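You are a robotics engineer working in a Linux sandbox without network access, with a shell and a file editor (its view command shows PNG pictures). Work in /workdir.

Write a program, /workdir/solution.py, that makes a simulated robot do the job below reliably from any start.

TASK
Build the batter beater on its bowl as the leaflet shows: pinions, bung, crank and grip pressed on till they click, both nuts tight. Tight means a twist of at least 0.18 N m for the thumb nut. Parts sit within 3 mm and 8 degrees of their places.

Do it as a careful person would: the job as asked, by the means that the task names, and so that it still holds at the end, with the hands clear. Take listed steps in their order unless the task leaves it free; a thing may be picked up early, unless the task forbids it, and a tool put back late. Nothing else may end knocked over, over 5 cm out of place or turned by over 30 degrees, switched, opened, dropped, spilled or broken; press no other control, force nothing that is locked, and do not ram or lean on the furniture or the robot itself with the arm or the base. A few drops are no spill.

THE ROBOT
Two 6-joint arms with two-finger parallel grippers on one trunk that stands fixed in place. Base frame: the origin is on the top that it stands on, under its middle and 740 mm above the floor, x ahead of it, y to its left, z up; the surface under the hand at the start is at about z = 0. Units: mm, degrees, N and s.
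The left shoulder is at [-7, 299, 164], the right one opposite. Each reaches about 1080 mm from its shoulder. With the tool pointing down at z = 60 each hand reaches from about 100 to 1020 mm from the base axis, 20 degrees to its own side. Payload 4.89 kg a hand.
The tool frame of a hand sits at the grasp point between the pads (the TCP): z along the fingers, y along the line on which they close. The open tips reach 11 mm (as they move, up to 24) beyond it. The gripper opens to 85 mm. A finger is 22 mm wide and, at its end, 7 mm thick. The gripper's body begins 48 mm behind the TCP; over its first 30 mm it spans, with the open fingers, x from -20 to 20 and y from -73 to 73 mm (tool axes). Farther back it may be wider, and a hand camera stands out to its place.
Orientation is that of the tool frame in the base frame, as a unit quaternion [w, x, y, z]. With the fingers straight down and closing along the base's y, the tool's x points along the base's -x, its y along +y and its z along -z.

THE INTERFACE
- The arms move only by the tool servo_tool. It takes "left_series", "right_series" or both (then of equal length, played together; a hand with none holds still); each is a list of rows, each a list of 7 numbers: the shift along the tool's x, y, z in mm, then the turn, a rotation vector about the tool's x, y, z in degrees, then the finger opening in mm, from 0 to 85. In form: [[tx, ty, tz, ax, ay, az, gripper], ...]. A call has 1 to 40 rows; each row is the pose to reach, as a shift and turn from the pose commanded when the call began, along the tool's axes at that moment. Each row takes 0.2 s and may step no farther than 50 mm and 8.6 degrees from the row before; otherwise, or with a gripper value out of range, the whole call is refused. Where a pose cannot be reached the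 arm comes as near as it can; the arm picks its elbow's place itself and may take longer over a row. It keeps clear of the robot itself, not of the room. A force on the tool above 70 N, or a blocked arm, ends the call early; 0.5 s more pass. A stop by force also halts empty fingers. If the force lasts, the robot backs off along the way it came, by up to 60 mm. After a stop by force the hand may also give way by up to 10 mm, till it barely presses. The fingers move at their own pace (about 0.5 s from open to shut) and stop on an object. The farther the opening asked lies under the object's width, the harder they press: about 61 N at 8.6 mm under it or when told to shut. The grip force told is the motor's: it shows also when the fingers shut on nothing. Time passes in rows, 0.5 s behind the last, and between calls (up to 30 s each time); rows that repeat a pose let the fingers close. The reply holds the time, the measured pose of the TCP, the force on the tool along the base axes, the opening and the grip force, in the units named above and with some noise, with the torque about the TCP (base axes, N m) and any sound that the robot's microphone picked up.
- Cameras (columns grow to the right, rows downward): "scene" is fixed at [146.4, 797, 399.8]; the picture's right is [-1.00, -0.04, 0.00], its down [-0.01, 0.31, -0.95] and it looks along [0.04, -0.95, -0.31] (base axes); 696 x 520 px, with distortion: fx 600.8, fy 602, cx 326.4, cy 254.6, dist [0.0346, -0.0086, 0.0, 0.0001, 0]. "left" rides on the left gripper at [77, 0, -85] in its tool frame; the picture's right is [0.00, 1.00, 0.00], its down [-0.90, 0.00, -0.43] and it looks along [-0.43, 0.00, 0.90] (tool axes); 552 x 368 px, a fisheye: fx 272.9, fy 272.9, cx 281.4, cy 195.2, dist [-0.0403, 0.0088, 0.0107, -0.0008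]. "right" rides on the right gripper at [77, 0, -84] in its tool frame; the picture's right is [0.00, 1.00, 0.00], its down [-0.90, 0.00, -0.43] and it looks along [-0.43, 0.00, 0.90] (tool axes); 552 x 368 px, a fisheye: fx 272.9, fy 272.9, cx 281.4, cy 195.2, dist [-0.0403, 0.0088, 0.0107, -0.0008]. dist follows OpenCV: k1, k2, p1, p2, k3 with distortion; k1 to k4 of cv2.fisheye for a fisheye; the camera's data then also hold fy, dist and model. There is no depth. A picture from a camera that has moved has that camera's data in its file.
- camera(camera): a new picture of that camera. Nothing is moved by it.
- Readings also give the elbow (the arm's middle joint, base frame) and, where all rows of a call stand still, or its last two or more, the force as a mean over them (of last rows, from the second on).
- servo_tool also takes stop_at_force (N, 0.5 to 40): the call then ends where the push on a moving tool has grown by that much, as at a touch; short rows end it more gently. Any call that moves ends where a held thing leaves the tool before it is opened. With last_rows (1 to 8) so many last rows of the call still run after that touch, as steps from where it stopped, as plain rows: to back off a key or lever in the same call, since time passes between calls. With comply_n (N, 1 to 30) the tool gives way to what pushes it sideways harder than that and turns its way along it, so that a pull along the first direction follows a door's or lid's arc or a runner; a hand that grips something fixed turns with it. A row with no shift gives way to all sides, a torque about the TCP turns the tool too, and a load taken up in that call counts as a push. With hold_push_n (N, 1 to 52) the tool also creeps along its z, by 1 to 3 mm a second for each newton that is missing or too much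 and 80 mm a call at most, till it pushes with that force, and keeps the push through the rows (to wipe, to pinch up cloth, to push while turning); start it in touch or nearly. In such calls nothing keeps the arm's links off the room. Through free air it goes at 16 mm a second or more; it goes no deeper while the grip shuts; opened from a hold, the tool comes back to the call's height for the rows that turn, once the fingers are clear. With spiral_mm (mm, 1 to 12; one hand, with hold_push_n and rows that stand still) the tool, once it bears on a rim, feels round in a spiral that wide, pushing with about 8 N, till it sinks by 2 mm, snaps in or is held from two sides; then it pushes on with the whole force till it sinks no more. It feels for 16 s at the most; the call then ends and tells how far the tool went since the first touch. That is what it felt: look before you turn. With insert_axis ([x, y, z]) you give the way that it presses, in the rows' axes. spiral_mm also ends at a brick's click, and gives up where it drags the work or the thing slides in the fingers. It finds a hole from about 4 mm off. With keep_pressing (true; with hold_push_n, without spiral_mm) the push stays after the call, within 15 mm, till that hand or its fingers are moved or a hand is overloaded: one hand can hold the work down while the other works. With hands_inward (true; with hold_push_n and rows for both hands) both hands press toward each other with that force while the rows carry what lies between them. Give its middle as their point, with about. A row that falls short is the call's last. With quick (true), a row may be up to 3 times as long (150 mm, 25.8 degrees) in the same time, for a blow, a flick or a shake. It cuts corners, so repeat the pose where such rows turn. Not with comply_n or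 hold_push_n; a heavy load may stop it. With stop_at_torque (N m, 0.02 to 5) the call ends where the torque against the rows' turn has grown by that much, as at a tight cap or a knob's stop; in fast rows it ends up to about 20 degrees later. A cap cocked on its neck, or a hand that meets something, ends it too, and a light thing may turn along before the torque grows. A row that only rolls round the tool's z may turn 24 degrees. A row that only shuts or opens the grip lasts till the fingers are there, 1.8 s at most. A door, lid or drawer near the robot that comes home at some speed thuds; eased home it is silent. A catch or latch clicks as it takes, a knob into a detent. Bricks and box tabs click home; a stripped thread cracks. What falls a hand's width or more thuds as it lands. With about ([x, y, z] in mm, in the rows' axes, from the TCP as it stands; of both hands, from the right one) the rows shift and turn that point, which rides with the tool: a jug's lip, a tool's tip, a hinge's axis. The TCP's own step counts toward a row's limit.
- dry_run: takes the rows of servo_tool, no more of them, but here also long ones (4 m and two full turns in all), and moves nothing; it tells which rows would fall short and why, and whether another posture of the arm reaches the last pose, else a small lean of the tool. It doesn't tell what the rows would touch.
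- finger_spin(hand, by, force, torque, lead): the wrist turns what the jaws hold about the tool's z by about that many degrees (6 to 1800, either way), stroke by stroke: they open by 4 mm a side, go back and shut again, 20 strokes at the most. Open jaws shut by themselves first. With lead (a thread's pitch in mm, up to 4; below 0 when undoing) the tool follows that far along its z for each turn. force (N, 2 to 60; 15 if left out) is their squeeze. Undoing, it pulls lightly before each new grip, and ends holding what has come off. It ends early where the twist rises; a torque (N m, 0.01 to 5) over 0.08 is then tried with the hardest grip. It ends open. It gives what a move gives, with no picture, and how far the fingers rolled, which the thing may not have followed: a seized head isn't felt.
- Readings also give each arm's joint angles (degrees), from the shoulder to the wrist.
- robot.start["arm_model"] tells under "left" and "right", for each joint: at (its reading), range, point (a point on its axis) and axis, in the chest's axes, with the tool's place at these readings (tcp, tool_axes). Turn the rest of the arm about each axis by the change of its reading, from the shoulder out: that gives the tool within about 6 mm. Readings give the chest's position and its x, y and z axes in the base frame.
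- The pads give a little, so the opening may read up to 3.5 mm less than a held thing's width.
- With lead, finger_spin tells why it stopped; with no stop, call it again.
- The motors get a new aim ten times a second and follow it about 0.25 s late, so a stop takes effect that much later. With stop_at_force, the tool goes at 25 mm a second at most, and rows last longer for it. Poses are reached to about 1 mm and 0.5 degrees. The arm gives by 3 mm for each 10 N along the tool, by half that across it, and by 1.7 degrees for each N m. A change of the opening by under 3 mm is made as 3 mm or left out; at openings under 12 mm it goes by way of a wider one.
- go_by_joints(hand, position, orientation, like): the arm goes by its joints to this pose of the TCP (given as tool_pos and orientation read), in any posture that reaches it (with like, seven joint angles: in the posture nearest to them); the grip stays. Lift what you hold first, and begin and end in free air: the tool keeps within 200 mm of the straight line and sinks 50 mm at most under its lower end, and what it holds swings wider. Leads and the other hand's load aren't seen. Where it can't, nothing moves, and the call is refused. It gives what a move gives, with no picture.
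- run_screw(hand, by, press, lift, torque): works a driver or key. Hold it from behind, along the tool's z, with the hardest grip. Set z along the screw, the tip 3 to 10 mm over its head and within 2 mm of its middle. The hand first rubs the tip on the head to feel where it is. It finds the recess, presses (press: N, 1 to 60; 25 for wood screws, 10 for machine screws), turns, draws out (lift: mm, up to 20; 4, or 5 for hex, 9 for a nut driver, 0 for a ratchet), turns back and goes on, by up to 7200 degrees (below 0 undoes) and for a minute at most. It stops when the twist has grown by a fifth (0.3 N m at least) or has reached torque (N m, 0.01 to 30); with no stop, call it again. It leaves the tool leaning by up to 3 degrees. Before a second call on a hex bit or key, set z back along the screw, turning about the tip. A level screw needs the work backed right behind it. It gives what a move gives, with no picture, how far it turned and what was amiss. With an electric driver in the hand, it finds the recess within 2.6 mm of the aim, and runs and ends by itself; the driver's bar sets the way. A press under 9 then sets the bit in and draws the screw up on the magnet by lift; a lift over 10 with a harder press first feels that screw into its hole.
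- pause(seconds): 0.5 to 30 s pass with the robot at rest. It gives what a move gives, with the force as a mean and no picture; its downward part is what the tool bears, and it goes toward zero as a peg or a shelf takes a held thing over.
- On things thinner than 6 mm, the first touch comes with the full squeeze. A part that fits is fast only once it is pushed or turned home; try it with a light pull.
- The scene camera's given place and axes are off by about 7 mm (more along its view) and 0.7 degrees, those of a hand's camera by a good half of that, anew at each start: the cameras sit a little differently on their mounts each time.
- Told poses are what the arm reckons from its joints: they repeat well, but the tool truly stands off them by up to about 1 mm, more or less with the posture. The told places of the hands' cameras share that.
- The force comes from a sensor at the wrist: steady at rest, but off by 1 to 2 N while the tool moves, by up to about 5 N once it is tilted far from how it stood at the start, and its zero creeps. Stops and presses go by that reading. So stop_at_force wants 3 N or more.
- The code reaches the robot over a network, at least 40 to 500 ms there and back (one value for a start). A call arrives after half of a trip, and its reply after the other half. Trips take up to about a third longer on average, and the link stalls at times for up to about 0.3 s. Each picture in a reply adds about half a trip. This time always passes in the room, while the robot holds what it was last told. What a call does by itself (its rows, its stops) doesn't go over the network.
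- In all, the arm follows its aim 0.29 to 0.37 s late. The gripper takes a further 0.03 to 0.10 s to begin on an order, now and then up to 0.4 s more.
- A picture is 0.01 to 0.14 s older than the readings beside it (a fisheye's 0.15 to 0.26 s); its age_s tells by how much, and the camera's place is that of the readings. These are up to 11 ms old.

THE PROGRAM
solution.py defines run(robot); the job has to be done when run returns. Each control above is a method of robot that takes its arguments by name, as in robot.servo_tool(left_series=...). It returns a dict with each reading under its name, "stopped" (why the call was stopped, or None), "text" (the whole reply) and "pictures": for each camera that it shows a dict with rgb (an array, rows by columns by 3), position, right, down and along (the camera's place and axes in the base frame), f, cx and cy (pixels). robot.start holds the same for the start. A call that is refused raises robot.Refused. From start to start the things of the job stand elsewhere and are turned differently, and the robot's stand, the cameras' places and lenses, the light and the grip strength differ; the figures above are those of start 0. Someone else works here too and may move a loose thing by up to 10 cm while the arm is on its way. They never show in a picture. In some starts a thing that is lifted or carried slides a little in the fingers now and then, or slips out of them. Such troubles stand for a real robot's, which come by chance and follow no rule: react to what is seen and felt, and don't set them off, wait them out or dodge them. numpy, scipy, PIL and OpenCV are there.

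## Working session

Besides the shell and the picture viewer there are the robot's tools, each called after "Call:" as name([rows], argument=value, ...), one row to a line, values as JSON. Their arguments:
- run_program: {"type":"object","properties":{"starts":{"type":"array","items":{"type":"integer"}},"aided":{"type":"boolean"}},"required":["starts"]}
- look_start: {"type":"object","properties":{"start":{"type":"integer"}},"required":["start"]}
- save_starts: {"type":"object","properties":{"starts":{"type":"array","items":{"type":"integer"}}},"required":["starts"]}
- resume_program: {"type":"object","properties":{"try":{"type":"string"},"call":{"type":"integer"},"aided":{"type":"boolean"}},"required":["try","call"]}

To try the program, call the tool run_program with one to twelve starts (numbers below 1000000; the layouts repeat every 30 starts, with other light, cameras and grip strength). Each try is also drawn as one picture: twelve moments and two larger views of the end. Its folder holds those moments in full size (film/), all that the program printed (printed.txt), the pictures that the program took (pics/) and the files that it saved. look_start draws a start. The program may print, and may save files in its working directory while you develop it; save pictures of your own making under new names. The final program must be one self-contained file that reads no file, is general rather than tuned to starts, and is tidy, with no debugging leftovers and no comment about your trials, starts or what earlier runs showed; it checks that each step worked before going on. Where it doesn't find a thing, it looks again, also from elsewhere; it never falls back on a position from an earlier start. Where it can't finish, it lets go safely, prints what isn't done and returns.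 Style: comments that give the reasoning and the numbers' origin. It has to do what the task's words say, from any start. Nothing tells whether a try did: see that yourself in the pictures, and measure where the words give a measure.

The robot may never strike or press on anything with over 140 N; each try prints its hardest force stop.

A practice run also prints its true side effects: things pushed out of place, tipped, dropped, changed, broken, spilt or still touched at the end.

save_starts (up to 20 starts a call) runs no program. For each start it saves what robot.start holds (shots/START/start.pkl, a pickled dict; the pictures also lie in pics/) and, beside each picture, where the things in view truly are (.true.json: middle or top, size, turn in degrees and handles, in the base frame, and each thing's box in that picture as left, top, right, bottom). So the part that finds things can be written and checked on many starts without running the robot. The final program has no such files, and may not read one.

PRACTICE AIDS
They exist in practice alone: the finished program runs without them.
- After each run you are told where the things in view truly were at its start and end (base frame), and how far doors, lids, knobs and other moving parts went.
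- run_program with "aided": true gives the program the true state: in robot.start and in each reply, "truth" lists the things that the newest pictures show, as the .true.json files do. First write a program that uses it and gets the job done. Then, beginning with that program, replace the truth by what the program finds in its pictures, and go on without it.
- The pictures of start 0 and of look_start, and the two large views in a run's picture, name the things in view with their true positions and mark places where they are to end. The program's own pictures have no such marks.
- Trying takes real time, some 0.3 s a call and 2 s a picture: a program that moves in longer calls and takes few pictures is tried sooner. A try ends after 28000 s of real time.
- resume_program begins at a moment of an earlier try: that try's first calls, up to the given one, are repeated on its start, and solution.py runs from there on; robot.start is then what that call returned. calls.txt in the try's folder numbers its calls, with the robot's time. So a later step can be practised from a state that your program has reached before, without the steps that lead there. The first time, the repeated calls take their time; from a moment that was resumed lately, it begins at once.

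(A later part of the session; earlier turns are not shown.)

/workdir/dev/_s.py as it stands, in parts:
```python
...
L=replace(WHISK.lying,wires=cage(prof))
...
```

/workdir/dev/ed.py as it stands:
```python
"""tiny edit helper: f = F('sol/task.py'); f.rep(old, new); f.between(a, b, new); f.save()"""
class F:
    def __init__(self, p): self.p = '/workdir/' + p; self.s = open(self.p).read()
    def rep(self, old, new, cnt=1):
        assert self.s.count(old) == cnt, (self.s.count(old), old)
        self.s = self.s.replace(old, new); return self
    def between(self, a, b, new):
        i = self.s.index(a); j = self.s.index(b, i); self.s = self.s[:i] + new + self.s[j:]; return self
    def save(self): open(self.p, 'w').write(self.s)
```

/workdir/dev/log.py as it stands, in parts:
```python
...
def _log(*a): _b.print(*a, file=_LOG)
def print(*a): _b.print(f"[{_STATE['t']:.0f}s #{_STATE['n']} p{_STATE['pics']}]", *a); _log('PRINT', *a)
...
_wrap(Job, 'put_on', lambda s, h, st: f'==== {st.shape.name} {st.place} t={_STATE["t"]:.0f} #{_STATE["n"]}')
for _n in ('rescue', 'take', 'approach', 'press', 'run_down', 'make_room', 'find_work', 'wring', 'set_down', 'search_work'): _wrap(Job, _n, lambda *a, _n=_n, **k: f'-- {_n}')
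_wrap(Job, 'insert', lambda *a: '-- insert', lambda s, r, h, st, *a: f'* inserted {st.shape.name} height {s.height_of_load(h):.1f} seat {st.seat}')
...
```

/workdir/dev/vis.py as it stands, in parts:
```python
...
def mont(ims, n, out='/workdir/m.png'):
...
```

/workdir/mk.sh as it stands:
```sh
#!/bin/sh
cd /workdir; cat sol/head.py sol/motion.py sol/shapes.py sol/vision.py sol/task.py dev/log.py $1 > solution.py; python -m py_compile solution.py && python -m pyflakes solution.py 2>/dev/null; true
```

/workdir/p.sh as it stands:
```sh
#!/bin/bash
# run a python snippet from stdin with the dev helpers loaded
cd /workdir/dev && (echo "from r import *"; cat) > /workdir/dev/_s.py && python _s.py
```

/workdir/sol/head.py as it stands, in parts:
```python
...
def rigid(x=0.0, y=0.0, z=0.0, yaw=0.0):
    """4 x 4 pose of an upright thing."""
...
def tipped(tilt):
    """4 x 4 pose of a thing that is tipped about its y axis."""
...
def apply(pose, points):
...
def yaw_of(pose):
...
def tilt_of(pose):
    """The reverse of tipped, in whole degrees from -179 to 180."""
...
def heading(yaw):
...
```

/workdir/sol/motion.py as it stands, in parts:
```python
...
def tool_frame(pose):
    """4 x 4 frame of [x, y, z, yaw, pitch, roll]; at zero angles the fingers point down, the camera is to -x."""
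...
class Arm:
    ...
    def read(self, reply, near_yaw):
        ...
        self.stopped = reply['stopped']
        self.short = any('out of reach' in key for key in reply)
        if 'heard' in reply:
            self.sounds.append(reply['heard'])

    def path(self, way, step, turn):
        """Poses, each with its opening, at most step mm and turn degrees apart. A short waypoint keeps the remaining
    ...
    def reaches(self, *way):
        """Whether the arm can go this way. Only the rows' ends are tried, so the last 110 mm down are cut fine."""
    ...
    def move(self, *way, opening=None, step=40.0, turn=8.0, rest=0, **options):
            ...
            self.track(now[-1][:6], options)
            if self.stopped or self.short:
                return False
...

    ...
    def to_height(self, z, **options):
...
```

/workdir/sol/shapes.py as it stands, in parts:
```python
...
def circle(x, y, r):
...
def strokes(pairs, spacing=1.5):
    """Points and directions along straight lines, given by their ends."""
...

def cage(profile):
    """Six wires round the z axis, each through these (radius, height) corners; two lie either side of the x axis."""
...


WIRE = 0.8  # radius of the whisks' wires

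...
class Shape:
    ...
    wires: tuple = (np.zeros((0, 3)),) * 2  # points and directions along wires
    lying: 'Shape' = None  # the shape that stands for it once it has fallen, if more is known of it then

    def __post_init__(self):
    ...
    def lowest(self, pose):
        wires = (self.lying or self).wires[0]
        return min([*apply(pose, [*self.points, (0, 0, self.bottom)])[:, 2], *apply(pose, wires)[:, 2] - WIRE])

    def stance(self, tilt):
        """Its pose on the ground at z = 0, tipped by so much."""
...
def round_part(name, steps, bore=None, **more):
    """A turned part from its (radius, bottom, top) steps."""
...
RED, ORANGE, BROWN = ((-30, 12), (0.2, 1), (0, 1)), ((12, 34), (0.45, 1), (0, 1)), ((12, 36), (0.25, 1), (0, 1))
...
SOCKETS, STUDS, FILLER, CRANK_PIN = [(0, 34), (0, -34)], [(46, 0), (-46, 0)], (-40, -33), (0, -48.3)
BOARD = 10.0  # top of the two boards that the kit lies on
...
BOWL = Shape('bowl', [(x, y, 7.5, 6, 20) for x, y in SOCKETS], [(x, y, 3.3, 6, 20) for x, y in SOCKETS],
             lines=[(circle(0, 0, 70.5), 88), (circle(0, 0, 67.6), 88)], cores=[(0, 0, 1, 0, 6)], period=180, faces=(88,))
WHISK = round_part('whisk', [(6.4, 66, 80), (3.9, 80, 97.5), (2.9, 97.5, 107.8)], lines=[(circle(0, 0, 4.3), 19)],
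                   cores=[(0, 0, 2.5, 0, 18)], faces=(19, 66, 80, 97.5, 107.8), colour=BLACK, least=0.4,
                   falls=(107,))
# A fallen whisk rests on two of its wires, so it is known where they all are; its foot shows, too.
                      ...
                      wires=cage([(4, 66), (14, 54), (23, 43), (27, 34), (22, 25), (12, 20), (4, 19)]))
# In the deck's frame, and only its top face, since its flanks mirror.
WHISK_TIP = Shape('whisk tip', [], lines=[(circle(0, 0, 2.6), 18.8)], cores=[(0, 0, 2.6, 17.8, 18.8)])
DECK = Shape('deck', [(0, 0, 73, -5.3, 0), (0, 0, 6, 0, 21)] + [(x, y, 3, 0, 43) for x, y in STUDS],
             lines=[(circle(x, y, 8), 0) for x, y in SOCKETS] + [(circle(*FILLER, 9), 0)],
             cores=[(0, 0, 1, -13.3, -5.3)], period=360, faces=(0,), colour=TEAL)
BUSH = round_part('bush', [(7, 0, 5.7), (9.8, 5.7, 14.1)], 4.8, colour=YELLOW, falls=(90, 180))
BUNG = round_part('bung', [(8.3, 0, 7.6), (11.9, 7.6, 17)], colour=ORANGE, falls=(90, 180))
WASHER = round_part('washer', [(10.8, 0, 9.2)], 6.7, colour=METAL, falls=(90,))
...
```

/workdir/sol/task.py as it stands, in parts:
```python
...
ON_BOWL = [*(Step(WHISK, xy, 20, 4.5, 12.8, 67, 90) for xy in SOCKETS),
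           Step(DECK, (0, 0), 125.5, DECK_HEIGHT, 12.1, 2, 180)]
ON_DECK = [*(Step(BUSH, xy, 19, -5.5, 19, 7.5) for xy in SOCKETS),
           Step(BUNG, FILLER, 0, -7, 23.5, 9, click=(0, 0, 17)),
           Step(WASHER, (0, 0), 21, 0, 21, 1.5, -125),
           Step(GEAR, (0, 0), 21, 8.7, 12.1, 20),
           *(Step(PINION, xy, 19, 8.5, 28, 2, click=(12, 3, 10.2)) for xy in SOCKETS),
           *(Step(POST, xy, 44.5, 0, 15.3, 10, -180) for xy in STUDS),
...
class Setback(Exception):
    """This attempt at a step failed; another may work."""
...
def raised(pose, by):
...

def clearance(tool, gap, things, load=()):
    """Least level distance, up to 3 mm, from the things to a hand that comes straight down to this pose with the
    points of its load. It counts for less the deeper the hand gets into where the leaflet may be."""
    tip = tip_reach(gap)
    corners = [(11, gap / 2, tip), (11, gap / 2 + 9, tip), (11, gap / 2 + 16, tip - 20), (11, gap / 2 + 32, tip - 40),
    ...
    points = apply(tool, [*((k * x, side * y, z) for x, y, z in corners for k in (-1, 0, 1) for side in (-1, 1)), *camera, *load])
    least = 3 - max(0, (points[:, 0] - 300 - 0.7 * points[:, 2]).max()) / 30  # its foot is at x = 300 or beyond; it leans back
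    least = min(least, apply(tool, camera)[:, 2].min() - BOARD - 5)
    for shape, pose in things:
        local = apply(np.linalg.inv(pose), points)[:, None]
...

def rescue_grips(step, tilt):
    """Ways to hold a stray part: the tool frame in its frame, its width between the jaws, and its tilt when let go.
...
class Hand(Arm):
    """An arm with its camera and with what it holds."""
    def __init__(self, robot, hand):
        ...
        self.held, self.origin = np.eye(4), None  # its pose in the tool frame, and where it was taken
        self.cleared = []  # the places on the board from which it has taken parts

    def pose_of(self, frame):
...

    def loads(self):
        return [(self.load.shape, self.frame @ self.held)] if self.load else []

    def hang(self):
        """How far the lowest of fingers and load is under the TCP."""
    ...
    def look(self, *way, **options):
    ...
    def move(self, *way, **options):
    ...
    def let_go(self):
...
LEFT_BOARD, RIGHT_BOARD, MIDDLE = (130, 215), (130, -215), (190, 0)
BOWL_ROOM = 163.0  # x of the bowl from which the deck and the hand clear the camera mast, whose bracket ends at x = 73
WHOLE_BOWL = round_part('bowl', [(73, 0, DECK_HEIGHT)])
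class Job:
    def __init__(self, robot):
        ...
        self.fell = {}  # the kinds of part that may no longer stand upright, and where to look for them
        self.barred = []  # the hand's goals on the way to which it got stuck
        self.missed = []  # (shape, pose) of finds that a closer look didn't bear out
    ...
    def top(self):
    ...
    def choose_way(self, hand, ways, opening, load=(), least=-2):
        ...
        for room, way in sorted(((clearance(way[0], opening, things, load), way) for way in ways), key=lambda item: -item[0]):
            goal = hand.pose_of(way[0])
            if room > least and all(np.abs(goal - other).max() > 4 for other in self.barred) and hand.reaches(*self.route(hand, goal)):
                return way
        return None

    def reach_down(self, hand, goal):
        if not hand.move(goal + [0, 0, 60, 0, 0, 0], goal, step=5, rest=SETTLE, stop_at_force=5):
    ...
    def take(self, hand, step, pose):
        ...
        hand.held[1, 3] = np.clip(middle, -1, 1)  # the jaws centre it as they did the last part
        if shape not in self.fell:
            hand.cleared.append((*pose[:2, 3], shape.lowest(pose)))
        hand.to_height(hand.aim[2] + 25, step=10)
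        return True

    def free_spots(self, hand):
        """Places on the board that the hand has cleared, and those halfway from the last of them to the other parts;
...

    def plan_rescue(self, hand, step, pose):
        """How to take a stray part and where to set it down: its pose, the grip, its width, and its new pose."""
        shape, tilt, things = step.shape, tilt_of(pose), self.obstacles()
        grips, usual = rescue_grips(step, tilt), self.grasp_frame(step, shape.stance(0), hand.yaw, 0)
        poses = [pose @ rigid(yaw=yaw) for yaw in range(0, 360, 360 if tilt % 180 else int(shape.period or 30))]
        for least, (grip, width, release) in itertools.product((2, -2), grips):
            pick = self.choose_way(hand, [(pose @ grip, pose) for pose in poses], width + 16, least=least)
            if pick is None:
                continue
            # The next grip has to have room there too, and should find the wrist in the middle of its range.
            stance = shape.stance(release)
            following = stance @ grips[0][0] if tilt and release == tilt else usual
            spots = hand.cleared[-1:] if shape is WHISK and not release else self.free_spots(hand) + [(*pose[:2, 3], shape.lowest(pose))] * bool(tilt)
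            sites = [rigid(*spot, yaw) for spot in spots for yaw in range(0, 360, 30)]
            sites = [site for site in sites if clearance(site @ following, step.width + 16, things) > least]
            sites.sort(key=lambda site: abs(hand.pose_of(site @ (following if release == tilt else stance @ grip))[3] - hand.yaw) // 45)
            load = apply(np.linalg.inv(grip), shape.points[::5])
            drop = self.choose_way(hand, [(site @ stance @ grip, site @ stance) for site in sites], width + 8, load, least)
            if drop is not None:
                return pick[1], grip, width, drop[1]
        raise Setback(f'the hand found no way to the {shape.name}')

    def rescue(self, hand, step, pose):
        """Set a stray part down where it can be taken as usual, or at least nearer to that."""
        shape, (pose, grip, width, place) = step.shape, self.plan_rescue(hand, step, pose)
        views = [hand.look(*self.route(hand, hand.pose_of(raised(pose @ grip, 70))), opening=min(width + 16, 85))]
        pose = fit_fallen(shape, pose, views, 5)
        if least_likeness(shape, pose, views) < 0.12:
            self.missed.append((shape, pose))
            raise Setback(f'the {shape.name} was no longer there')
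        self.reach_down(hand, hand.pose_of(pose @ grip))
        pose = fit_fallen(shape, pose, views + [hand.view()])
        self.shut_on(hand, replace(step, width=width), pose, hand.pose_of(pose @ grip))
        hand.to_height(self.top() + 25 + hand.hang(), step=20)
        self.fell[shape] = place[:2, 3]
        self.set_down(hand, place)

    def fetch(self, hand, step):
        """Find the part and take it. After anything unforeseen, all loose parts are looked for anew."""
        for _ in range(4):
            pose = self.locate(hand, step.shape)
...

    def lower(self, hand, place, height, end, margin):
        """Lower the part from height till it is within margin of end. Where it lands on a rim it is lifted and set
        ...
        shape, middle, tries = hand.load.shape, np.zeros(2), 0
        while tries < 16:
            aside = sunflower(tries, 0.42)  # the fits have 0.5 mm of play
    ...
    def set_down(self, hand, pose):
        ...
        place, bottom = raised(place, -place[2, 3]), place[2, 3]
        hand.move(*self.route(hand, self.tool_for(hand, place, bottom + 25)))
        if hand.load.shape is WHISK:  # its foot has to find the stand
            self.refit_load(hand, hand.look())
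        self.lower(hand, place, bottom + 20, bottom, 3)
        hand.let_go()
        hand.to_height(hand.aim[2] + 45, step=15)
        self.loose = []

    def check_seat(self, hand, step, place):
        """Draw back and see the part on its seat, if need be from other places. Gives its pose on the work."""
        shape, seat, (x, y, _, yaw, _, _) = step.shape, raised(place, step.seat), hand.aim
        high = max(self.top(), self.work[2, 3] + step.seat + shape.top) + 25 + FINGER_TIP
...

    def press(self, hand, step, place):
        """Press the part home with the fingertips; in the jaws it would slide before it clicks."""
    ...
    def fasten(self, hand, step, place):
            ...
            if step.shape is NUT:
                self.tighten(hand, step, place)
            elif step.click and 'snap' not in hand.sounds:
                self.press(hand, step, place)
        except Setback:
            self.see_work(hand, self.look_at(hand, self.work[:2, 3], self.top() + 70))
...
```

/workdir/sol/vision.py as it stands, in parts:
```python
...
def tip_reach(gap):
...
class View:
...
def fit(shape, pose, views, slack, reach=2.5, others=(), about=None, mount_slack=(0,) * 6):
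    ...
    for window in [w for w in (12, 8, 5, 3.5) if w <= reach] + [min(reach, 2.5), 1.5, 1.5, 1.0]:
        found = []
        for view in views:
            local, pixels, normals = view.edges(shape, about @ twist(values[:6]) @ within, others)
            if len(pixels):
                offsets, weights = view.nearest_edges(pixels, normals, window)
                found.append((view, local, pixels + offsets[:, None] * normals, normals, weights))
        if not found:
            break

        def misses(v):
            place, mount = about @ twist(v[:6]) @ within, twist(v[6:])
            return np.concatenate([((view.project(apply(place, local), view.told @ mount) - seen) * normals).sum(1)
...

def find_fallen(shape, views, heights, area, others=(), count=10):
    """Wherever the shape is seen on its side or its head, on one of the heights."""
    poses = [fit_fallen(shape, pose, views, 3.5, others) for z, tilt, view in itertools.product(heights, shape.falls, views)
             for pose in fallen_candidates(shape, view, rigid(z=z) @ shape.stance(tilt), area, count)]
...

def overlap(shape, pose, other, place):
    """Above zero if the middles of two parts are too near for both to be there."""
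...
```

```bash
cd /workdir && python - <<'E'
import glob,re,numpy as np,collections
R=collections.defaultdict(list)
for f in sorted(glob.glob('runs/04[01]_*/log.txt')+glob.glob('runs/031_*/log.txt')+glob.glob('runs/028_*/log.txt')):
    cur=None
    for ln in open(f):
        if ln.startswith('===='): m=re.match(r'==== (.*) \((.*)\)',ln); cur=(m[1],m[2]); L=[]; H=None
        elif ln.startswith('  lined'):
            a=[float(x) for x in re.findall(r'-?\d+\.?\d*',ln)]; L.append(np.add(a[:2],a[2:4]))
        elif ln.startswith('* held'): H=eval(ln[7:ln.index(']')+1])
        elif ln.startswith('* inserted') and cur[0] in('bung','washer','post'):
            R[cur].append((len(L),*(L[-1]-eval(cur[1])).round(1),H[0],H[2]))
for k,v in R.items():
    v=np.array(v); print(k,'mean',v.mean(0).round(2),'n',len(v)); print('   ',[tuple(x[:4].round(1).tolist()) for x in v if x[0]>2])
E
./p.sh <<'E'
import glob,re
for d in sorted(glob.glob('/workdir/runs/04[01]_start*')):
    run,s=int(d.split('/')[-1][:3]),int(d.split('start')[1]); t=open(d+'/log.txt').read()
    if '* seat deck' not in t: continue
    seg=t[t.rindex('==== deck'):t.index('* seat deck')]
    before=np.array([[float(x) for x in m.split()] for m in re.findall(r'\* peg \[(.*?)\]',seg)])
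    n=int(re.findall(r'pic p(\d+)',seg)[-1]); v=rv(run,s,n); j,h=mk(v); j.base=DECK; j.built=[]
    w=eval(re.findall(r'\* work True (\[.*?\])',seg)[-1]); j.work=rigid(*w[:3],w[5])
    now=np.array([j.whisk_lean(h,v,xy) for xy in SOCKETS]); dd=now-before
    T={x['name']:x for x in v.d['truth']}
    print(s,before.round(1).tolist(),now.round(1).tolist(),'est',round(np.degrees((dd[1,0]-dd[0,0])/68),1),'true',T['whisking bowl']['yaw']-T['gear deck']['yaw'] if 'whisking bowl' in T else None)
E
```

```text
('bung', '-40, -33') mean [  4.25  -0.22   0.73   0.07 -33.15] n 20
    [(15.0, -0.6, 0.8, -0.1), (4.0, 0.7, 0.6, -0.1), (7.0, -0.3, 1.3, -0.2), (7.0, -0.2, 1.4, 0.7), (5.0, -0.5, 0.6, 0.7), (8.0, -0.1, 1.1, -0.0), (12.0, 0.2, 1.3, 0.4), (7.0, -0.4, 1.4, -0.0)]
('washer', '0, 0') mean [ 2.950e+00  2.000e-02  4.200e-01 -1.200e-01 -2.518e+01] n 20
    [(4.0, 0.3, 0.6, 0.2), (4.0, 0.7, 1.1, -0.2), (4.0, 0.6, 0.8, -0.0), (4.0, 0.7, 1.6, 0.6), (4.0, 0.4, 0.7, 0.7), (4.0, 0.3, 0.6, -0.1), (15.0, -0.5, 0.9, -0.1)]
('post', '46, 0') mean [  1.8   -0.08   0.22   0.08 -33.64] n 20
    [(3.0, -0.5, 0.4, 0.3), (4.0, 0.2, 0.4, 0.6), (5.0, 0.0, 0.7, 0.2), (4.0, 0.2, 0.7, -0.5)]
('post', '-46, 0') mean [ 2.050e+00 -3.500e-01  3.500e-01  1.000e-02 -3.366e+01] n 20
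    [(6.0, -1.5, 0.8, -2.0), (10.0, -1.0, 0.9, 0.3)]
42 [[0.2, 0.1], [-0.2, 0.3]] [[-0.0, -0.1], [0.7, -0.3]] est 0.9 true 0.0
43 [[-0.6, -0.3], [0.2, -0.3]] [[0.5, -0.7], [1.1, -0.5]] est -0.3 true 1.0
44 [[0.1, 0.1], [-0.5, -0.1]] [[1.5, 0.0], [-2.4, 0.4]] est -2.6 true -2.0
45 [[4.9, -1.1], [0.1, -0.3]] [[4.3, -1.2], [-0.9, 0.2]] est -0.4 true 0.0
47 [[-0.4, 0.2], [0.4, 0.2]] [[0.5, 0.2], [1.1, -0.1]] est -0.2 true 0.0
48 [[-0.1, -0.2], [0.4, -0.4]] [[2.7, -0.3], [-3.8, 1.5]] est -5.9 true -6.0
49 [[0.2, -0.2], [0.3, -0.1]] [[0.1, -0.2], [-4.2, -0.2]] est -3.7 true 0.0
50 [[-0.1, -0.5], [0.8, 0.7]] [[2.3, 0.7], [-1.7, 1.5]] est -4.1 true -3.0
51 [[-0.2, -0.1], [0.2, -0.8]] [[-0.0, -0.5], [0.6, -0.3]] est 0.2 true 0.0
52 [[-0.1, -0.1], [0.4, -0.5]] [[-0.2, -0.0], [1.2, -0.6]] est 0.8 true 0.0
53 [[-0.0, -0.3], [4.5, 2.5]] [[2.5, 0.3], [-2.3, 0.7]] est -7.8 true -3.0
54 [[0.5, 0.4], [-0.1, -0.2]] [[0.4, 0.1], [0.3, -0.3]] est 0.4 true 0.0
55 [[-0.1, -0.1], [0.7, -0.2]] [[0.3, -0.7], [0.8, 5.1]] est -0.2 true 0.0
```

```bash
cd /workdir && ./p.sh <<'E'
import re
ims=[]
for s in (47,49,51):
    t=open(f'/workdir/runs/041_start{s}/log.txt').read(); seg=t[t.index('==== bung'):]; seg=seg[:seg.index('-- insert')]
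    ns=[int(x) for x in re.findall(r'pic p(\d+)',seg)]
    v=rv(41,s,ns[-1]); H=eval(re.findall(r'\* held (\[.*?\])',seg)[-1]); w=eval(re.findall(r'\* work True (\[.*?\])',seg)[-1])
    print(s,ns,H,w)
    v0=rv(41,s,ns[-3]); 
    ims.append(tip(v0,half=50,size=400,items=[]))
    ims.append(tip(v,half=50,size=400,items=[v.load,(v.model,v.work)]))
mont(ims[0::2]+ims[1::2],3)
E
```

```text
47 [49, 50, 51, 52] [0.74, -0.6, -32.32, 0.07, -0.01, -90.16] [166.42, -20.94, 93.64, 0.05, -0.05, 5.83]
49 [48, 49, 50, 51] [0.4, -0.11, -33.5, -0.16, 0.1, -90.0] [160.57, -9.17, 93.82, 0.12, -0.04, -2.69]
51 [48, 49, 50, 51] [-0.03, 0.56, -33.16, 0.08, 0.01, -89.84] [171.93, -22.81, 93.78, 0.04, -0.07, 4.38]
```

View /workdir/m.png

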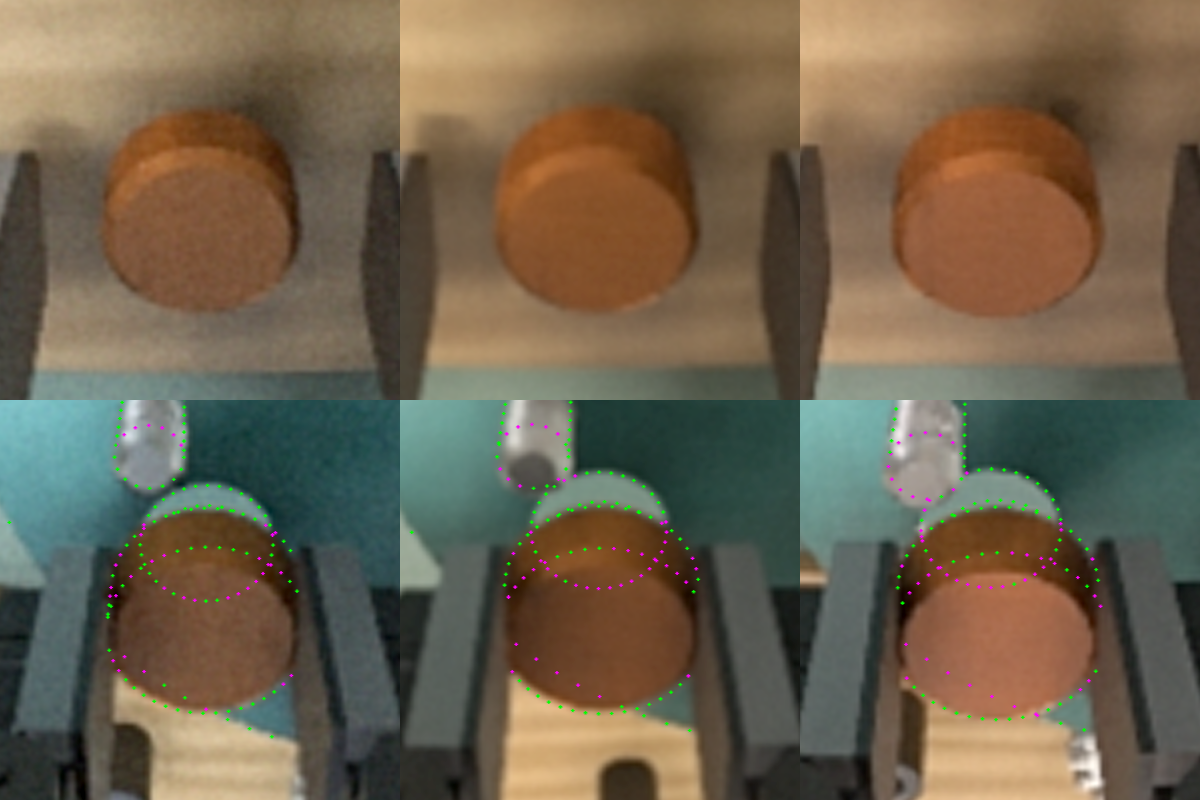

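```bash
cd /workdir && ./p.sh <<'E'
import re
data=[]
for s in (44,45,47,48,49,50,51,52,53,54,55):
    t=open(f'/workdir/runs/041_start{s}/log.txt').read(); seg=t[t.index('==== bung'):]; seg=seg[:seg.index('-- insert')]
    ns=[int(x) for x in re.findall(r'pic p(\d+)',seg)]
    vs=[rv(41,s,n) for n in ns[-4:-2]]
    p=find(BUNG,vs[:1],[10],around(vs[0].tool,6),count=3,least=.3)[0][1]
    data.append((vs,p))
def mkS(q): return round_part('bung',[(8.3,0,q[1]),(q[0],q[1],q[2])],lines=[(circle(0,0,q[3]),q[4])],cores=[(0,0,q[3],q[2],q[4])])
q=np.array([11.9,7.6,16,10.6,18.])
def sc(q):
    S=mkS(q); return np.mean([likeness(S,p,vs) for vs,p in data])
old=[fit(BUNG,p,vs,(1,1,1,.2,.2,0),3.5) for vs,p in data]
print('old',np.mean([likeness(BUNG,p,vs) for (vs,_),p in zip(data,old)]).round(3),'z',np.mean([p[2,3] for p in old]).round(2))
for it in range(4):
    S=mkS(q); data=[(vs,fit(S,p,vs,(1,1,0,0,0,0),2.5)) for vs,p in data]
    for k in range(5):
        q[k]+=max((sc(q+np.eye(5)[k]*d),d) for d in np.arange(-.6,.61,.15))[1]
    print(q.round(2),round(sc(q),3))
S=mkS(q); new=[fit(S,p,vs,(1,1,1,.2,.2,0),3.5) for vs,p in data]
print(np.array([n[:3,3]-o[:3,3] for n,o in zip(new,old)]).round(1).tolist(), np.mean([p[2,3] for p in new]))
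E
```

```text
old 0.758 z 10.2
[12.05  7.45 16.45 10.3  18.3 ] 0.746
[12.05  7.6  16.45 10.45 18.3 ] 0.749
[12.05  7.6  16.45 10.45 18.3 ] 0.749
[12.05  7.6  16.45 10.45 18.3 ] 0.749
[[-0.0, -0.4, -0.1], [-0.0, -0.3, -0.0], [0.0, -0.3, -0.0], [0.0, -0.3, -0.0], [0.0, -0.4, -0.2], [-0.0, -0.4, -0.1], [0.0, -0.2, 0.1], [0.0, -0.3, -0.0], [0.0, -0.3, -0.0], [0.0, -0.3, -0.0], [0.0, -0.3, -0.0]] 10.145898799760525
```

```bash
cd /workdir/dev && python - <<'E'
from ed import F
f=F('sol/shapes.py')
f.rep("""    lying: 'Shape' = None  # the shape that stands for it once it has fallen, if more is known of it then
""","""    lying: dict = field(default_factory=dict)  # for such a tilt, a fuller shape, if more of it is known then
""")
f.rep("""        wires = (self.lying or self).wires[0]
        return min([*apply(pose, [*self.points, (0, 0, self.bottom)])[:, 2], *apply(pose, wires)[:, 2] - WIRE])
""","""        return apply(pose, [*self.points, *self.wires[0], (0, 0, self.bottom)])[:, 2].min()
""")
f.between("def cage(profile):","WIRE = 0.8",'''def cage(first):
    """A whisk's six wires, the first of them at this angle round the z axis."""
    profile = [(5.5, 66), (13.7, 53), (20.3, 43), (22.5, 34), (20.4, 26), (12.3, 19.3), (4, 18.2)]  # radius, height
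    wires = [[(*(r * heading(angle)), z) for r, z in profile] for angle in range(first, 360, 60)]
    return strokes([pair for wire in wires for pair in zip(wire, wire[1:])], 4)


''')
f.between("                   falls=(107,))","# In the deck's frame","""                   falls=(105, 107))
# A fallen whisk rests on two of its wires or on one, so it is known where they all are; its foot shows, too.
WHISK.lying = {tilt: replace(WHISK, drums=WHISK.drums + [(0, 0, 2.9, 0, 16.5)], wires=cage(first)) for tilt, first in ((105, 30), (107, 0))}
""")
f.rep("BUNG = round_part('bung', [(8.3, 0, 7.6), (11.9, 7.6, 17)], colour=ORANGE, falls=(90, 180))",
"""BUNG = round_part('bung', [(8.3, 0, 7.6), (12, 7.6, 16.5)], lines=[(circle(0, 0, 10.45), 18.3)], cores=[(0, 0, 10.45, 16.5, 18.3)],
                  colour=ORANGE, falls=(90, 180))""")
f.save()

f=F('sol/vision.py')
f.between("    poses = [fit_fallen(shape, pose, views, 3.5, others) for z, tilt","def overlap",'''    found = []
    for tilt in shape.falls:
        model = shape.lying.get(tilt, shape)
        poses = [fit_fallen(model, pose, views, 3.5, others) for z, view in itertools.product(heights, views)
                 for pose in fallen_candidates(model, view, rigid(z=z) @ shape.stance(tilt), area, count)]
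        # Rims that are seen edge on show poorly, so the likeness is lower than that of a standing part.
        found += distinct(model, views, [pose for pose in poses if least_likeness(model, pose, views, others) > 0.15], others, 0.3)
    return sorted(found, key=lambda item: -item[0])


''')
f.save()

f=F('sol/motion.py')
f.rep("""        self.short = any('out of reach' in key for key in reply)
""","""        self.short = any('out of reach' in key for key in reply)
        self.leant = any('leant on' in key for key in reply)
""")
f.rep("if self.stopped or self.short:","if self.stopped or self.short or self.leant:")
f.save()

f=F('sol/task.py')
f.rep("click=(0, 0, 17))","click=(0, 0, 18.3))")
f.between("def clearance(","    tip = tip_reach(gap)",'''def off_leaflet(points):
    """Distance to where the leaflet may be. It stands to the right, its foot 300 mm or more ahead, and leans back by 35 degrees."""
    x, y, z = points.T
    return np.max([0.82 * (300 - x) + 0.57 * z, y - 20, z - 265], 0)


def clearance(tool, gap, things, load=()):
    """Least level distance, up to 3 mm, from the things to a hand that comes straight down to this pose with the
    points of its load. It counts for less the deeper the hand gets into where the leaflet may be."""
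''')
f.rep("""    least = 3 - max(0, (points[:, 0] - 300 - 0.7 * points[:, 2]).max()) / 30  # its foot is at x = 300 or beyond; it leans back
    least = min(least, apply(tool, camera)[:, 2].min() - BOARD - 5)
""","""    least = min(3, 3 + off_leaflet(points).min() / 25, apply(tool, camera)[:, 2].min() - BOARD - 5)
""")
f.rep("""        self.cleared = []  # the places on the board from which it has taken parts
""","")
f.rep('''    def loads(self):
''','''    def wrist_room(self, pose, things):
        """Least distance from the wrist's joints and the forearm's end, taken as balls of 58 mm, to the boards, the
        leaflet and the things. The force sensor feels nothing that they touch. The lengths are those of arm_model."""
        tool = tool_frame(pose)
        centre = apply(tool, [0, 0, -242])
        x, y = centre[:2] - (60, 420 * self.side)
        across = np.r_[heading(math.degrees(math.atan2(y, x) + self.side * math.asin(134 / max(math.hypot(x, y), 134))) + 90), 0]
        link = np.cross(tool[:3, 2], across)
        joint = centre - 100 * link / np.linalg.norm(link)
        balls = np.array([centre, joint, joint + 127 * self.side * across])
        rooms = [np.maximum(np.linalg.norm(balls[:, :2] - place[:2, 3], axis=1) - shape.radius, balls[:, 2] - place[2, 3] - shape.top)
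                 for shape, place in things]
        return np.min([balls[:, 2] - BOARD, off_leaflet(balls), *rooms]) - 58

    def loads(self):
''')
f.rep("""BOWL_ROOM = 163.0""","""BARE = [(400, 160, 0), (340, 60, 0)]  # places on the top ahead of the boards, where a hand has room to lean any way
BOWL_ROOM = 163.0""")
f.rep("""        self.barred = []  # the hand's goals""","""        self.stands = []  # the places from which whisks were taken
        self.barred = []  # the hand's goals""")
f.rep("""            goal = hand.pose_of(way[0])
            if room > least and all(np.abs(goal - other).max() > 4 for other in self.barred) and hand.reaches(*self.route(hand, goal)):
                return way
""","""            goal = hand.pose_of(way[0])
            if room > least and all(np.abs(goal - other).max() > 4 for other in self.barred):
                route = self.route(hand, goal)
                if all(hand.wrist_room(pose, things) > 0 for pose in hand.path(route, 40, 15)) and hand.reaches(*route):
                    return way
""")
f.rep("""        if shape not in self.fell:
            hand.cleared.append((*pose[:2, 3], shape.lowest(pose)))
""","""        if shape is WHISK and shape not in self.fell:
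            self.stands.append((*pose[:2, 3], BOARD))
""")
f.between("    def free_spots(","    def fetch(",'''    def plan_rescue(self, hand, step, pose):
        """How to take a stray part and where to set it down: its pose, the grip, its width, and its new pose."""
        shape, tilt, grips = step.shape, tilt_of(pose), rescue_grips(step, tilt_of(pose))
        poses = [pose @ rigid(yaw=yaw) for yaw in range(0, 360, 360 if tilt % 180 else int(shape.period or 30))]
        for least, (grip, width, release) in itertools.product((2, -2), grips):
            pick = self.choose_way(hand, [(pose @ grip, pose) for pose in poses], width + 16, least=least)
            if pick is None:
                continue
            sites = [rigid(*spot, yaw) @ shape.stance(release) for spot in (self.stands if shape is WHISK and not release else BARE)
                     for yaw in range(0, 360, 30)]
            load = apply(np.linalg.inv(grip), shape.points[::5])
            for site in sorted(sites, key=lambda site: abs(hand.pose_of(site @ grip)[3] - hand.yaw) // 45):
                # A part that is only moved has to be left so that it can then be tipped.
                if self.choose_way(hand, [(site @ grip,)], width + 8, load, least) and (
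                        not tilt or release != tilt or self.choose_way(hand, [(site @ grips[0][0],)], step.width + 16, least=2)):
                    return pick[1], grip, width, site
        raise Setback(f'the hand found no way to the {shape.name}')

    def rescue(self, hand, step, pose):
        """Set a stray part down where it can be taken as usual, or at least nearer to that."""
        shape = step.shape.lying.get(tilt_of(pose), step.shape)
        pose, grip, width, place = self.plan_rescue(hand, step, pose)
        views = [hand.look(*self.route(hand, hand.pose_of(raised(pose @ grip, 70))), opening=min(width + 16, 85))]
        pose = fit_fallen(shape, pose, views, 5)
        if least_likeness(shape, pose, views) < 0.12:
            self.missed.append((step.shape, pose))
            raise Setback(f'the {shape.name} was no longer there')
        self.reach_down(hand, hand.pose_of(pose @ grip))
        views.append(hand.view())
        pose = fit_fallen(shape, pose, views)
        goal = hand.pose_of(pose @ grip)
        if step.shape is WHISK:  # it may lie with its cage on something, and its foot has to find a 6.6 mm hole
            tip = pose @ rigid(z=shape.top)
            poses = [fit(shape, tip @ tipped(more) @ rigid(z=-shape.top), views, (2, 2, 2, 2, 2, 5), 3.5, about=tip) for more in range(-12, 13, 4)]
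            pose = max(poses, key=lambda p: likeness(shape, p, views))
        self.shut_on(hand, replace(step, shape=shape, width=width), pose, goal)
        hand.to_height(self.top() + 25 + hand.hang(), step=20)
        self.fell[step.shape] = place[:2, 3]
        self.set_down(hand, place)

''')
f.rep('''    def lower(self, hand, place, height, end, margin):''','''    def lower(self, hand, place, height, end, margin, patience=16):''')
f.rep("while tries < 16:","while tries < patience:")
f.rep("""        hand.move(*self.route(hand, self.tool_for(hand, place, bottom + 25)))
        if hand.load.shape is WHISK:  # its foot has to find the stand
            self.refit_load(hand, hand.look())
        self.lower(hand, place, bottom + 20, bottom, 3)
""","""        hand.move(*self.route(hand, self.tool_for(hand, place, bottom + 25)))
        if hand.leant:
            raise Setback('the arm met something')
        shape, standing = hand.load.shape, tilt_of(pose) == 0
        if shape.name == WHISK.name and standing:  # its foot has to find the stand
            view = hand.look()
            self.refit_load(hand, view)
            pads = view.tool @ rigid(z=FINGER_TIP - 4)
            hand.held = np.linalg.inv(view.tool) @ fit(shape, view.tool @ hand.held, [view], (0.5, 0.5, 0.5, 1, 1, 1), 3.5, about=pads)
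        self.lower(hand, place, bottom + 20, bottom, 3, 70 if shape.name == WHISK.name and standing else 1)
""")
f.rep('''    def press(self, hand, step, place):''','''    def square_deck(self, hand, step):
        """As its lip goes in, the deck may turn the light bowl under it by some degrees. The whisks' tips then stand
        off their holes' middles to opposite sides, and the deck is lifted a little and turned after them."""
        for _ in range(4):
            yaw = yaw_of(self.work) + step.yaw
            view = self.look_at(hand, self.work[:2, 3] - 75 * heading(yaw), 195, yaw, opening=step.width + 16)
            self.see_work(hand, view)
            turn = np.median([0] + [math.degrees(-self.whisk_lean(hand, view, xy)[0] / xy[1]) for xy in SOCKETS])
            if abs(turn) < 2:
                return
            goal = hand.pose_of(self.grasp_frame(step, self.work, yaw, 0))
            self.reach_down(hand, goal)
            self.shut_on(hand, step, self.work, goal)
            hand.move(goal + [0, 0, 3, 0, 0, 0], goal + [0, 0, 3, turn, 0, 0], step=2, turn=2)
            hand.to_height(goal[2] - 3, step=1, stop_at_force=4)
            hand.let_go()

    def press(self, hand, step, place):''')
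f.rep("""                self.tighten(hand, step, place)
""","""                self.tighten(hand, step, place)
            elif step.shape is DECK:
                self.square_deck(hand, step)
""")
f.save()
E
cd .. && ./mk.sh && ./p.sh <<'E'
import time
for run,st,ns in ((41,46,(15,16,17)),(41,46,(26,27,28)),(41,46,(54,55,56)),(39,41,(16,17,18)),(39,41,(10,11,12)),(38,41,(13,14,15))):
    vs=[rv(run,st,n) for n in ns]; t=time.time()
    f=find_fallen(WHISK,vs,(10,0),around(rigid(180,170),150),[(BOWL,vs[0].work)])
    print(run,ns,[(round(float(s),2),apply(p,[0,0,54]).round().tolist(),tilt_of(p)) for s,p in f],round(time.time()-t,1))
    if ns[0]==10:
        pose=f[0][1]; shape=WHISK.lying[tilt_of(pose)]; views=[rv(39,41,13)]
        pose=fit_fallen(shape,pose,views,5); print(least_likeness(shape,pose,views)); views.append(rv(39,41,14)); pose=fit_fallen(shape,pose,views); tp=pose@rigid(z=shape.top)
        for more in range(-12,13,4):
            p=fit(shape, tp @ tipped(more) @ rigid(z=-shape.top), views, (2, 2, 2, 2, 2, 5), 3.5, about=tp); print('  ',more,apply(p,[0,0,54]).round(1),tilt_of(p),round(likeness(shape,p,views),2))
h=Hand.__new__(Hand); h.side=-1
print(h.wrist_room([203,228,144.7,-59,-75,0],[]), h.wrist_room([199,140,113,120,50,0],[]), h.wrist_room([192,245,101,90,0,0],[]))
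E
```

```text
41 (15, 16, 17) [(0.38, [157.0, 176.0, 27.0], 105)] 66.2
41 (26, 27, 28) [(0.39, [157.0, 176.0, 27.0], 105)] 66.6
41 (54, 55, 56) [(0.41, [238.0, 179.0, 29.0], 107)] 67.1
39 (16, 17, 18) [(0.43, [163.0, 194.0, 27.0], 105), (0.3, [164.0, 194.0, 29.0], 107)] 67.3
39 (10, 11, 12) [] 62.7Traceback (most recent call last):
  File "/workdir/dev/_s.py", line 8, in <module>
    pose=f[0][1]; shape=WHISK.lying[tilt_of(pose)]; views=[rv(39,41,13)]
         ~^^^
IndexError: list index out of range
```

```bash
cd /workdir && grep -E 'pic p|survey|====' runs/039_start41/log.txt | head -22 | cut -c1-60 | tr '\n' ' '; ./p.sh <<'E'
vs=[rv(39,41,n) for n in (5,6,7)]
area=around(rigid(270,120),60)
for tilt in (105,107):
  shape=WHISK.lying[tilt]
  for z in (0,10):
    poses=[fit_fallen(shape,p,vs) for v in vs for p in fallen_candidates(shape,v,rigid(z=z)@WHISK.stance(tilt),area,4)]
    p=max(poses,key=lambda p:likeness(shape,p,vs)); print(tilt,z,round(likeness(shape,p,vs),2),round(least_likeness(shape,p,vs),2),apply(p,[0,0,54]).round(1))
    if tilt==105:
        pose=p; views=[rv(39,41,13)]
        pose=fit_fallen(shape,pose,views,5); print('  close',least_likeness(shape,pose,views)); views.append(rv(39,41,14)); pose=fit_fallen(shape,pose,views); tp=pose@rigid(z=shape.top)
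        for more in range(-12,13,4):
            p=fit(shape, tp @ tipped(more) @ rigid(z=-shape.top), views, (2, 2, 2, 2, 2, 5), 3.5, about=tp); print('  ',more,apply(p,[0,0,54]).round(1),tilt_of(p),round(likeness(shape,p,views),2))
h=Hand.__new__(Hand); h.side=-1
print(h.wrist_room([203,228,144.7,-59,-75,0],[]), h.wrist_room([199,140,113,120,50,0],[]), h.wrist_room([192,245,101,90,0,0],[]))
E
```

```text
  pic p000 #2   pic p001 #4   pic p002 #6 * survey deck [51.4, 201.0, 23.3] -1 t0 | whisk [191.1, 154.   pic p003 #9   pic p004 #11 ==== whisk (0, 34) t=81 #16   pic p005 #18   pic p006 #20   pic p007 #22 * survey deck [51.1, 201.3, 23.3] -1 t0 | whisk [192.5, 244.   pic p008 #25   pic p009 #27   pic p010 #31   pic p011 #33   pic p012 #39 ==== whisk (0, -34) t=146 #39   pic p013 #47   pic p014 #49   pic p015 #54   pic p016 #90   pic p017 #92 105 0 0.27 0.09 [289.4 122.2  16.7]
  close 0.2327518862912144
   -12 [285.8 121.2   6.9] 92 0.27
   -8 [286.  121.2  10.4] 97 0.3
   -4 [286.7 121.5  15.9] 102 0.37
   0 [287.2 121.4  18.8] 106 0.47
   4 [287.9 121.3  21.5] 110 0.54
   8 [288.5 121.4  22.7] 114 0.59
   12 [289.4 121.6  25.1] 117 0.53
105 10 0.25 0.03 [288.  121.2  26.7]
  close 0.29868490213346605
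   -12 [286.8 121.1  15.5] 96 0.3
   -8 [287.6 121.4  20. ] 102 0.43
   -4 [288.1 121.4  21.7] 108 0.51
   0 [289.  121.5  24.5] 112 0.57
   4 [289.7 121.7  26.7] 114 0.52
   8 [290.4 122.   29.9] 116 0.42
   12 [291.4 122.3  33.7] 118 0.31
107 0 0.21 0.1 [288.5 121.5  18.5]
107 10 0.17 -0.04 [244.9  94.8  28.5]
-25.714263264380918 73.97144215203585 161.492627903674
```

```bash
cd /workdir/dev && python - <<'E'
from ed import F
f=F('sol/vision.py')
f.rep('''def find_fallen(''','''def fit_propped(shape, pose, views, others=()):
    """A fallen whisk is so long that one end often lies on a board and the other beside it, at a slope of its own."""
    tip = pose @ rigid(z=shape.top)
    poses = [fit(shape, tip @ tipped(more) @ rigid(z=-shape.top), views, (2, 2, 3, 0, 2, 5), 3.5, others, tip @ tipped(-tilt_of(pose)))
             for more in (-8, -4, 0, 4, 8)]
    return max(poses, key=lambda p: likeness(shape, p, views, others))


def find_fallen(''')
f.rep("""        # Rims that are seen edge on""","""        if shape is WHISK:
            poses = [fit_propped(model, pose, views, others) for _, pose in distinct(model, views, poses, others, 0.18)[:4]]
        # Rims that are seen edge on""")
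f.save()
f=F('sol/task.py')
f.rep("""        shape = step.shape.lying.get(tilt_of(pose), step.shape)
        pose, grip""","""        shapes = tilt_of(pose) and step.shape.lying.values() or [step.shape]
        pose, grip""")
f.rep("""        pose = fit_fallen(shape, pose, views, 5)
""","""        shape, pose = max(((shape, fit_fallen(shape, pose, views, 5)) for shape in shapes), key=lambda item: likeness(*item, views))
""")
f.between("        if step.shape is WHISK:  # it may lie with","        self.shut_on(hand, replace(step, shape=shape","""        if shape.lying:  # two degrees of slope put its foot beside the stand's hole
            pose = fit_propped(shape, pose, views)
""")
f.rep("if shape.lying:  # two degrees","if step.shape is WHISK:  # two degrees")
f.save()
E
cd .. && ./mk.sh && ./p.sh <<'E'
import time
for run,st,ns in ((39,41,(5,6,7)),(41,46,(15,16,17)),(41,46,(54,55,56)),(41,46,(29,30,31))):
    vs=[rv(run,st,n) for n in ns]; t=time.time()
    f=find_fallen(WHISK,vs,(10,0),around(rigid(180,170),150),[(BOWL,vs[0].work)],5)
    print(run,ns,[(round(float(s),2),apply(p,[0,0,54]).round().tolist(),tilt_of(p)) for s,p in f],round(time.time()-t,1))
E
```

```text
39 (5, 6, 7) [(0.35, [289.0, 122.0, 21.0], 113)] 59.3
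41 (15, 16, 17) [(0.38, [157.0, 177.0, 25.0], 104)] 58.7
41 (54, 55, 56) [(0.41, [238.0, 179.0, 29.0], 110)] 56.9
41 (29, 30, 31) [(0.41, [157.0, 176.0, 27.0], 107)] 56.3
```

```bash
cd /workdir && for f in $(grep -l 'slipped out' runs/0[23]*/log.txt runs/041*/log.txt); do grep -B3 'slipped out' $f | grep -E '^  [lr] |PRINT' | tail -3 | awk -v f=$(basename $(dirname $f)) '{print f, $0}' | sed 's/ F \[.*gap/ gap/' | cut -c1-150; done | head -40
```

```text
021_start16   l 741s #457 [168.1, -22.0, 187.4, -165.1, -0.1, 0.2] err [0.6, -0.7, 0.2, 0.3, -0.2, 0.3] gap 25.9 45.7  {'head pan, tilt': '[-4.0, 62.1
021_start16   l 744s #458 [167.6, -21.7, 165.0, -165.1, 0.2, 0.1] err [0.1, -0.5, 21.5, 0.3, 0.1, 0.2] gap 11.9 45.3 {'stop_at_force': 4} {'head pan, 
021_start16 PRINT Trying again: the bridge slipped out.
026_start9   l 989s #648 [256.8, -179.6, 61.7, -90.5, -0.4, 0.2] err [-0.5, 0.2, -0.5] gap 19.2 62.0   
026_start9   l 990s #649 [252.1, -173.3, 208.0, -90.5, -0.3, 0.3] err [90.5, -163.1, -1.0, 2.6, -0.1, 0.1] gap 0.0 49.5  {'stopped in row 5': 'the hel
026_start9 PRINT Trying again: the crank slipped out.
031_start35   l 541s #272 [121.7, -230.4, 68.9, -89.8, 0.1, 0.2] err [0.3, -0.1, -0.0] gap 15.2 64.4   
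031_start35   l 543s #273 [122.7, -222.2, 215.9, -93.4, -0.1, -0.1] err [-11.2, -227.7, -0.7, 93.9, -0.1, -0.4] gap 0.0 50.2  {'heard': 'thud', 'stopp
031_start35 PRINT Trying again: the post slipped out.
031_start36   l 1034s #548 [258.2, -179.9, 63.2, -89.2, 0.1, -0.1] err [-0.4, 0.1, 0.3] gap 19.3 60.7   
031_start36   l 1036s #549 [225.6, -112.8, 209.5, -90.6, 0.5, 0.0] err [51.3, -105.6, 0.0, 2.1, 0.1, 0.1] gap 0.0 44.6  {'stopped in row 7': 'the held
031_start36 PRINT Trying again: the crank slipped out.
041_start44   l 664s #350 [261.8, 199.5, 62.2, -90.2, 0.0, -0.2] err [0.2, -0.4, 0.0] gap 25.9 51.1   
041_start44   l 667s #351 [239.8, 150.1, 209.4, -110.8, 0.1, 0.1] err [75.2, 173.4, 0.4, 72.4, 0.1, 0.3] gap 0.0 37.5  {'heard': 'thud', 'stopped in r
041_start44 PRINT Trying again: the bridge slipped out.
041_start46   r 521s #172 [202.6, 229.3, 156.7, -58.6, -75.2, 1.5] err [0.5, 0.5, -0.2, 0.4, -0.3, 0.4] gap 0.0 40.2 {'stop_at_force': 5} {'hardest pr
041_start46   r 523s #173 [202.8, 228.7, 201.9, -59.1, -75.2, 1.2] err [0.7, -0.1, -0.0] gap 0.0 40.5  {'hardest press of': '103 N', 'stops so far': '
041_start46 PRINT Trying again: the whisk slipped out.
```

```bash
cd /workdir && cat > dev/drop.py <<'E'

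# ---- development only: lets parts fall on the way, as a slip would
import random as _random
_STEPS = ON_BOWL + ON_DECK
def _sabotage(name):
    f = getattr(Job, name)
    def g(self, hand, step, *a):
        if not hasattr(self, 'rng'):
            self.rng = _random.Random(int(hand.robot.start['pictures']['scene']['rgb'].sum()))
            self.drops = PICK(self.rng); print('DROPS', [_STEPS[i].shape.name for i in sorted(self.drops)])
        index = len(_STEPS) - len(self.to_do)
        if index in self.drops:
            self.drops.remove(index)
            over = self.top() + 25 - step.shape.bottom - self.work[2, 3]
            goal = self.tool_for(hand, rigid(*step.place), over) + [0, 170 * (step.shape is DECK), 0, 0, 0, 0]
            poses = hand.path(self.route(hand, goal), 40, 8)
            lift = sum(np.hypot(*(p[:2] - hand.aim[:2])) < 1 for p in poses)
            k = self.rng.randint(max(lift - 2, 0), lift + round(0.25 * (len(poses) - lift)))
            rows = [*poses[:k], *[[*p[:6], step.width + 14] for p in poses[k:k + 3]]]
            try:
                hand.move(*rows, 0, step=50, turn=8.5)
            finally:
                t = hand.robot.camera(camera='scene')['truth']; t = t['things'] if isinstance(t, dict) else t
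                _log('DROPPED', step.shape.name, np.round(poses[k][:3]), [(x['centre'], x['yaw'], x['tilt']) for x in t if step.shape.name.split()[-1] in x['name'] and 'bowl' not in x['name']])
        return f(self, hand, step, *a)
    setattr(Job, name, g)
_sabotage('approach'); _sabotage('approach_with_deck')
def PICK(rng): return set(rng.sample(range(2), 1) * (rng.random() < 0.5) + rng.sample(range(2, 17), 5))
E
python - <<'E'
import sys; sys.path.insert(0,'/workdir/dev')
from ed import F
f=F('dev/log.py')
f.rep("'set_down', 'search_work')","'set_down', 'search_work', 'square_deck')")
f.save()
E
./mk.sh dev/drop.py; cat dev/dg.sh
```

```text
#!/bin/sh
# digest of a rescue test
grep -n "====\|TRUTH\|PRINT\|^-- res\|^-- take\|grasp\|STOP\|out of" /workdir/runs/$1/log.txt | sed -e 's/ err \[[^]]*\]//' -e 's/ Mz [^ ]*//' -e "s/{'stop_at_force': [0-9]}//" | cut -c1-${2:-170}
```

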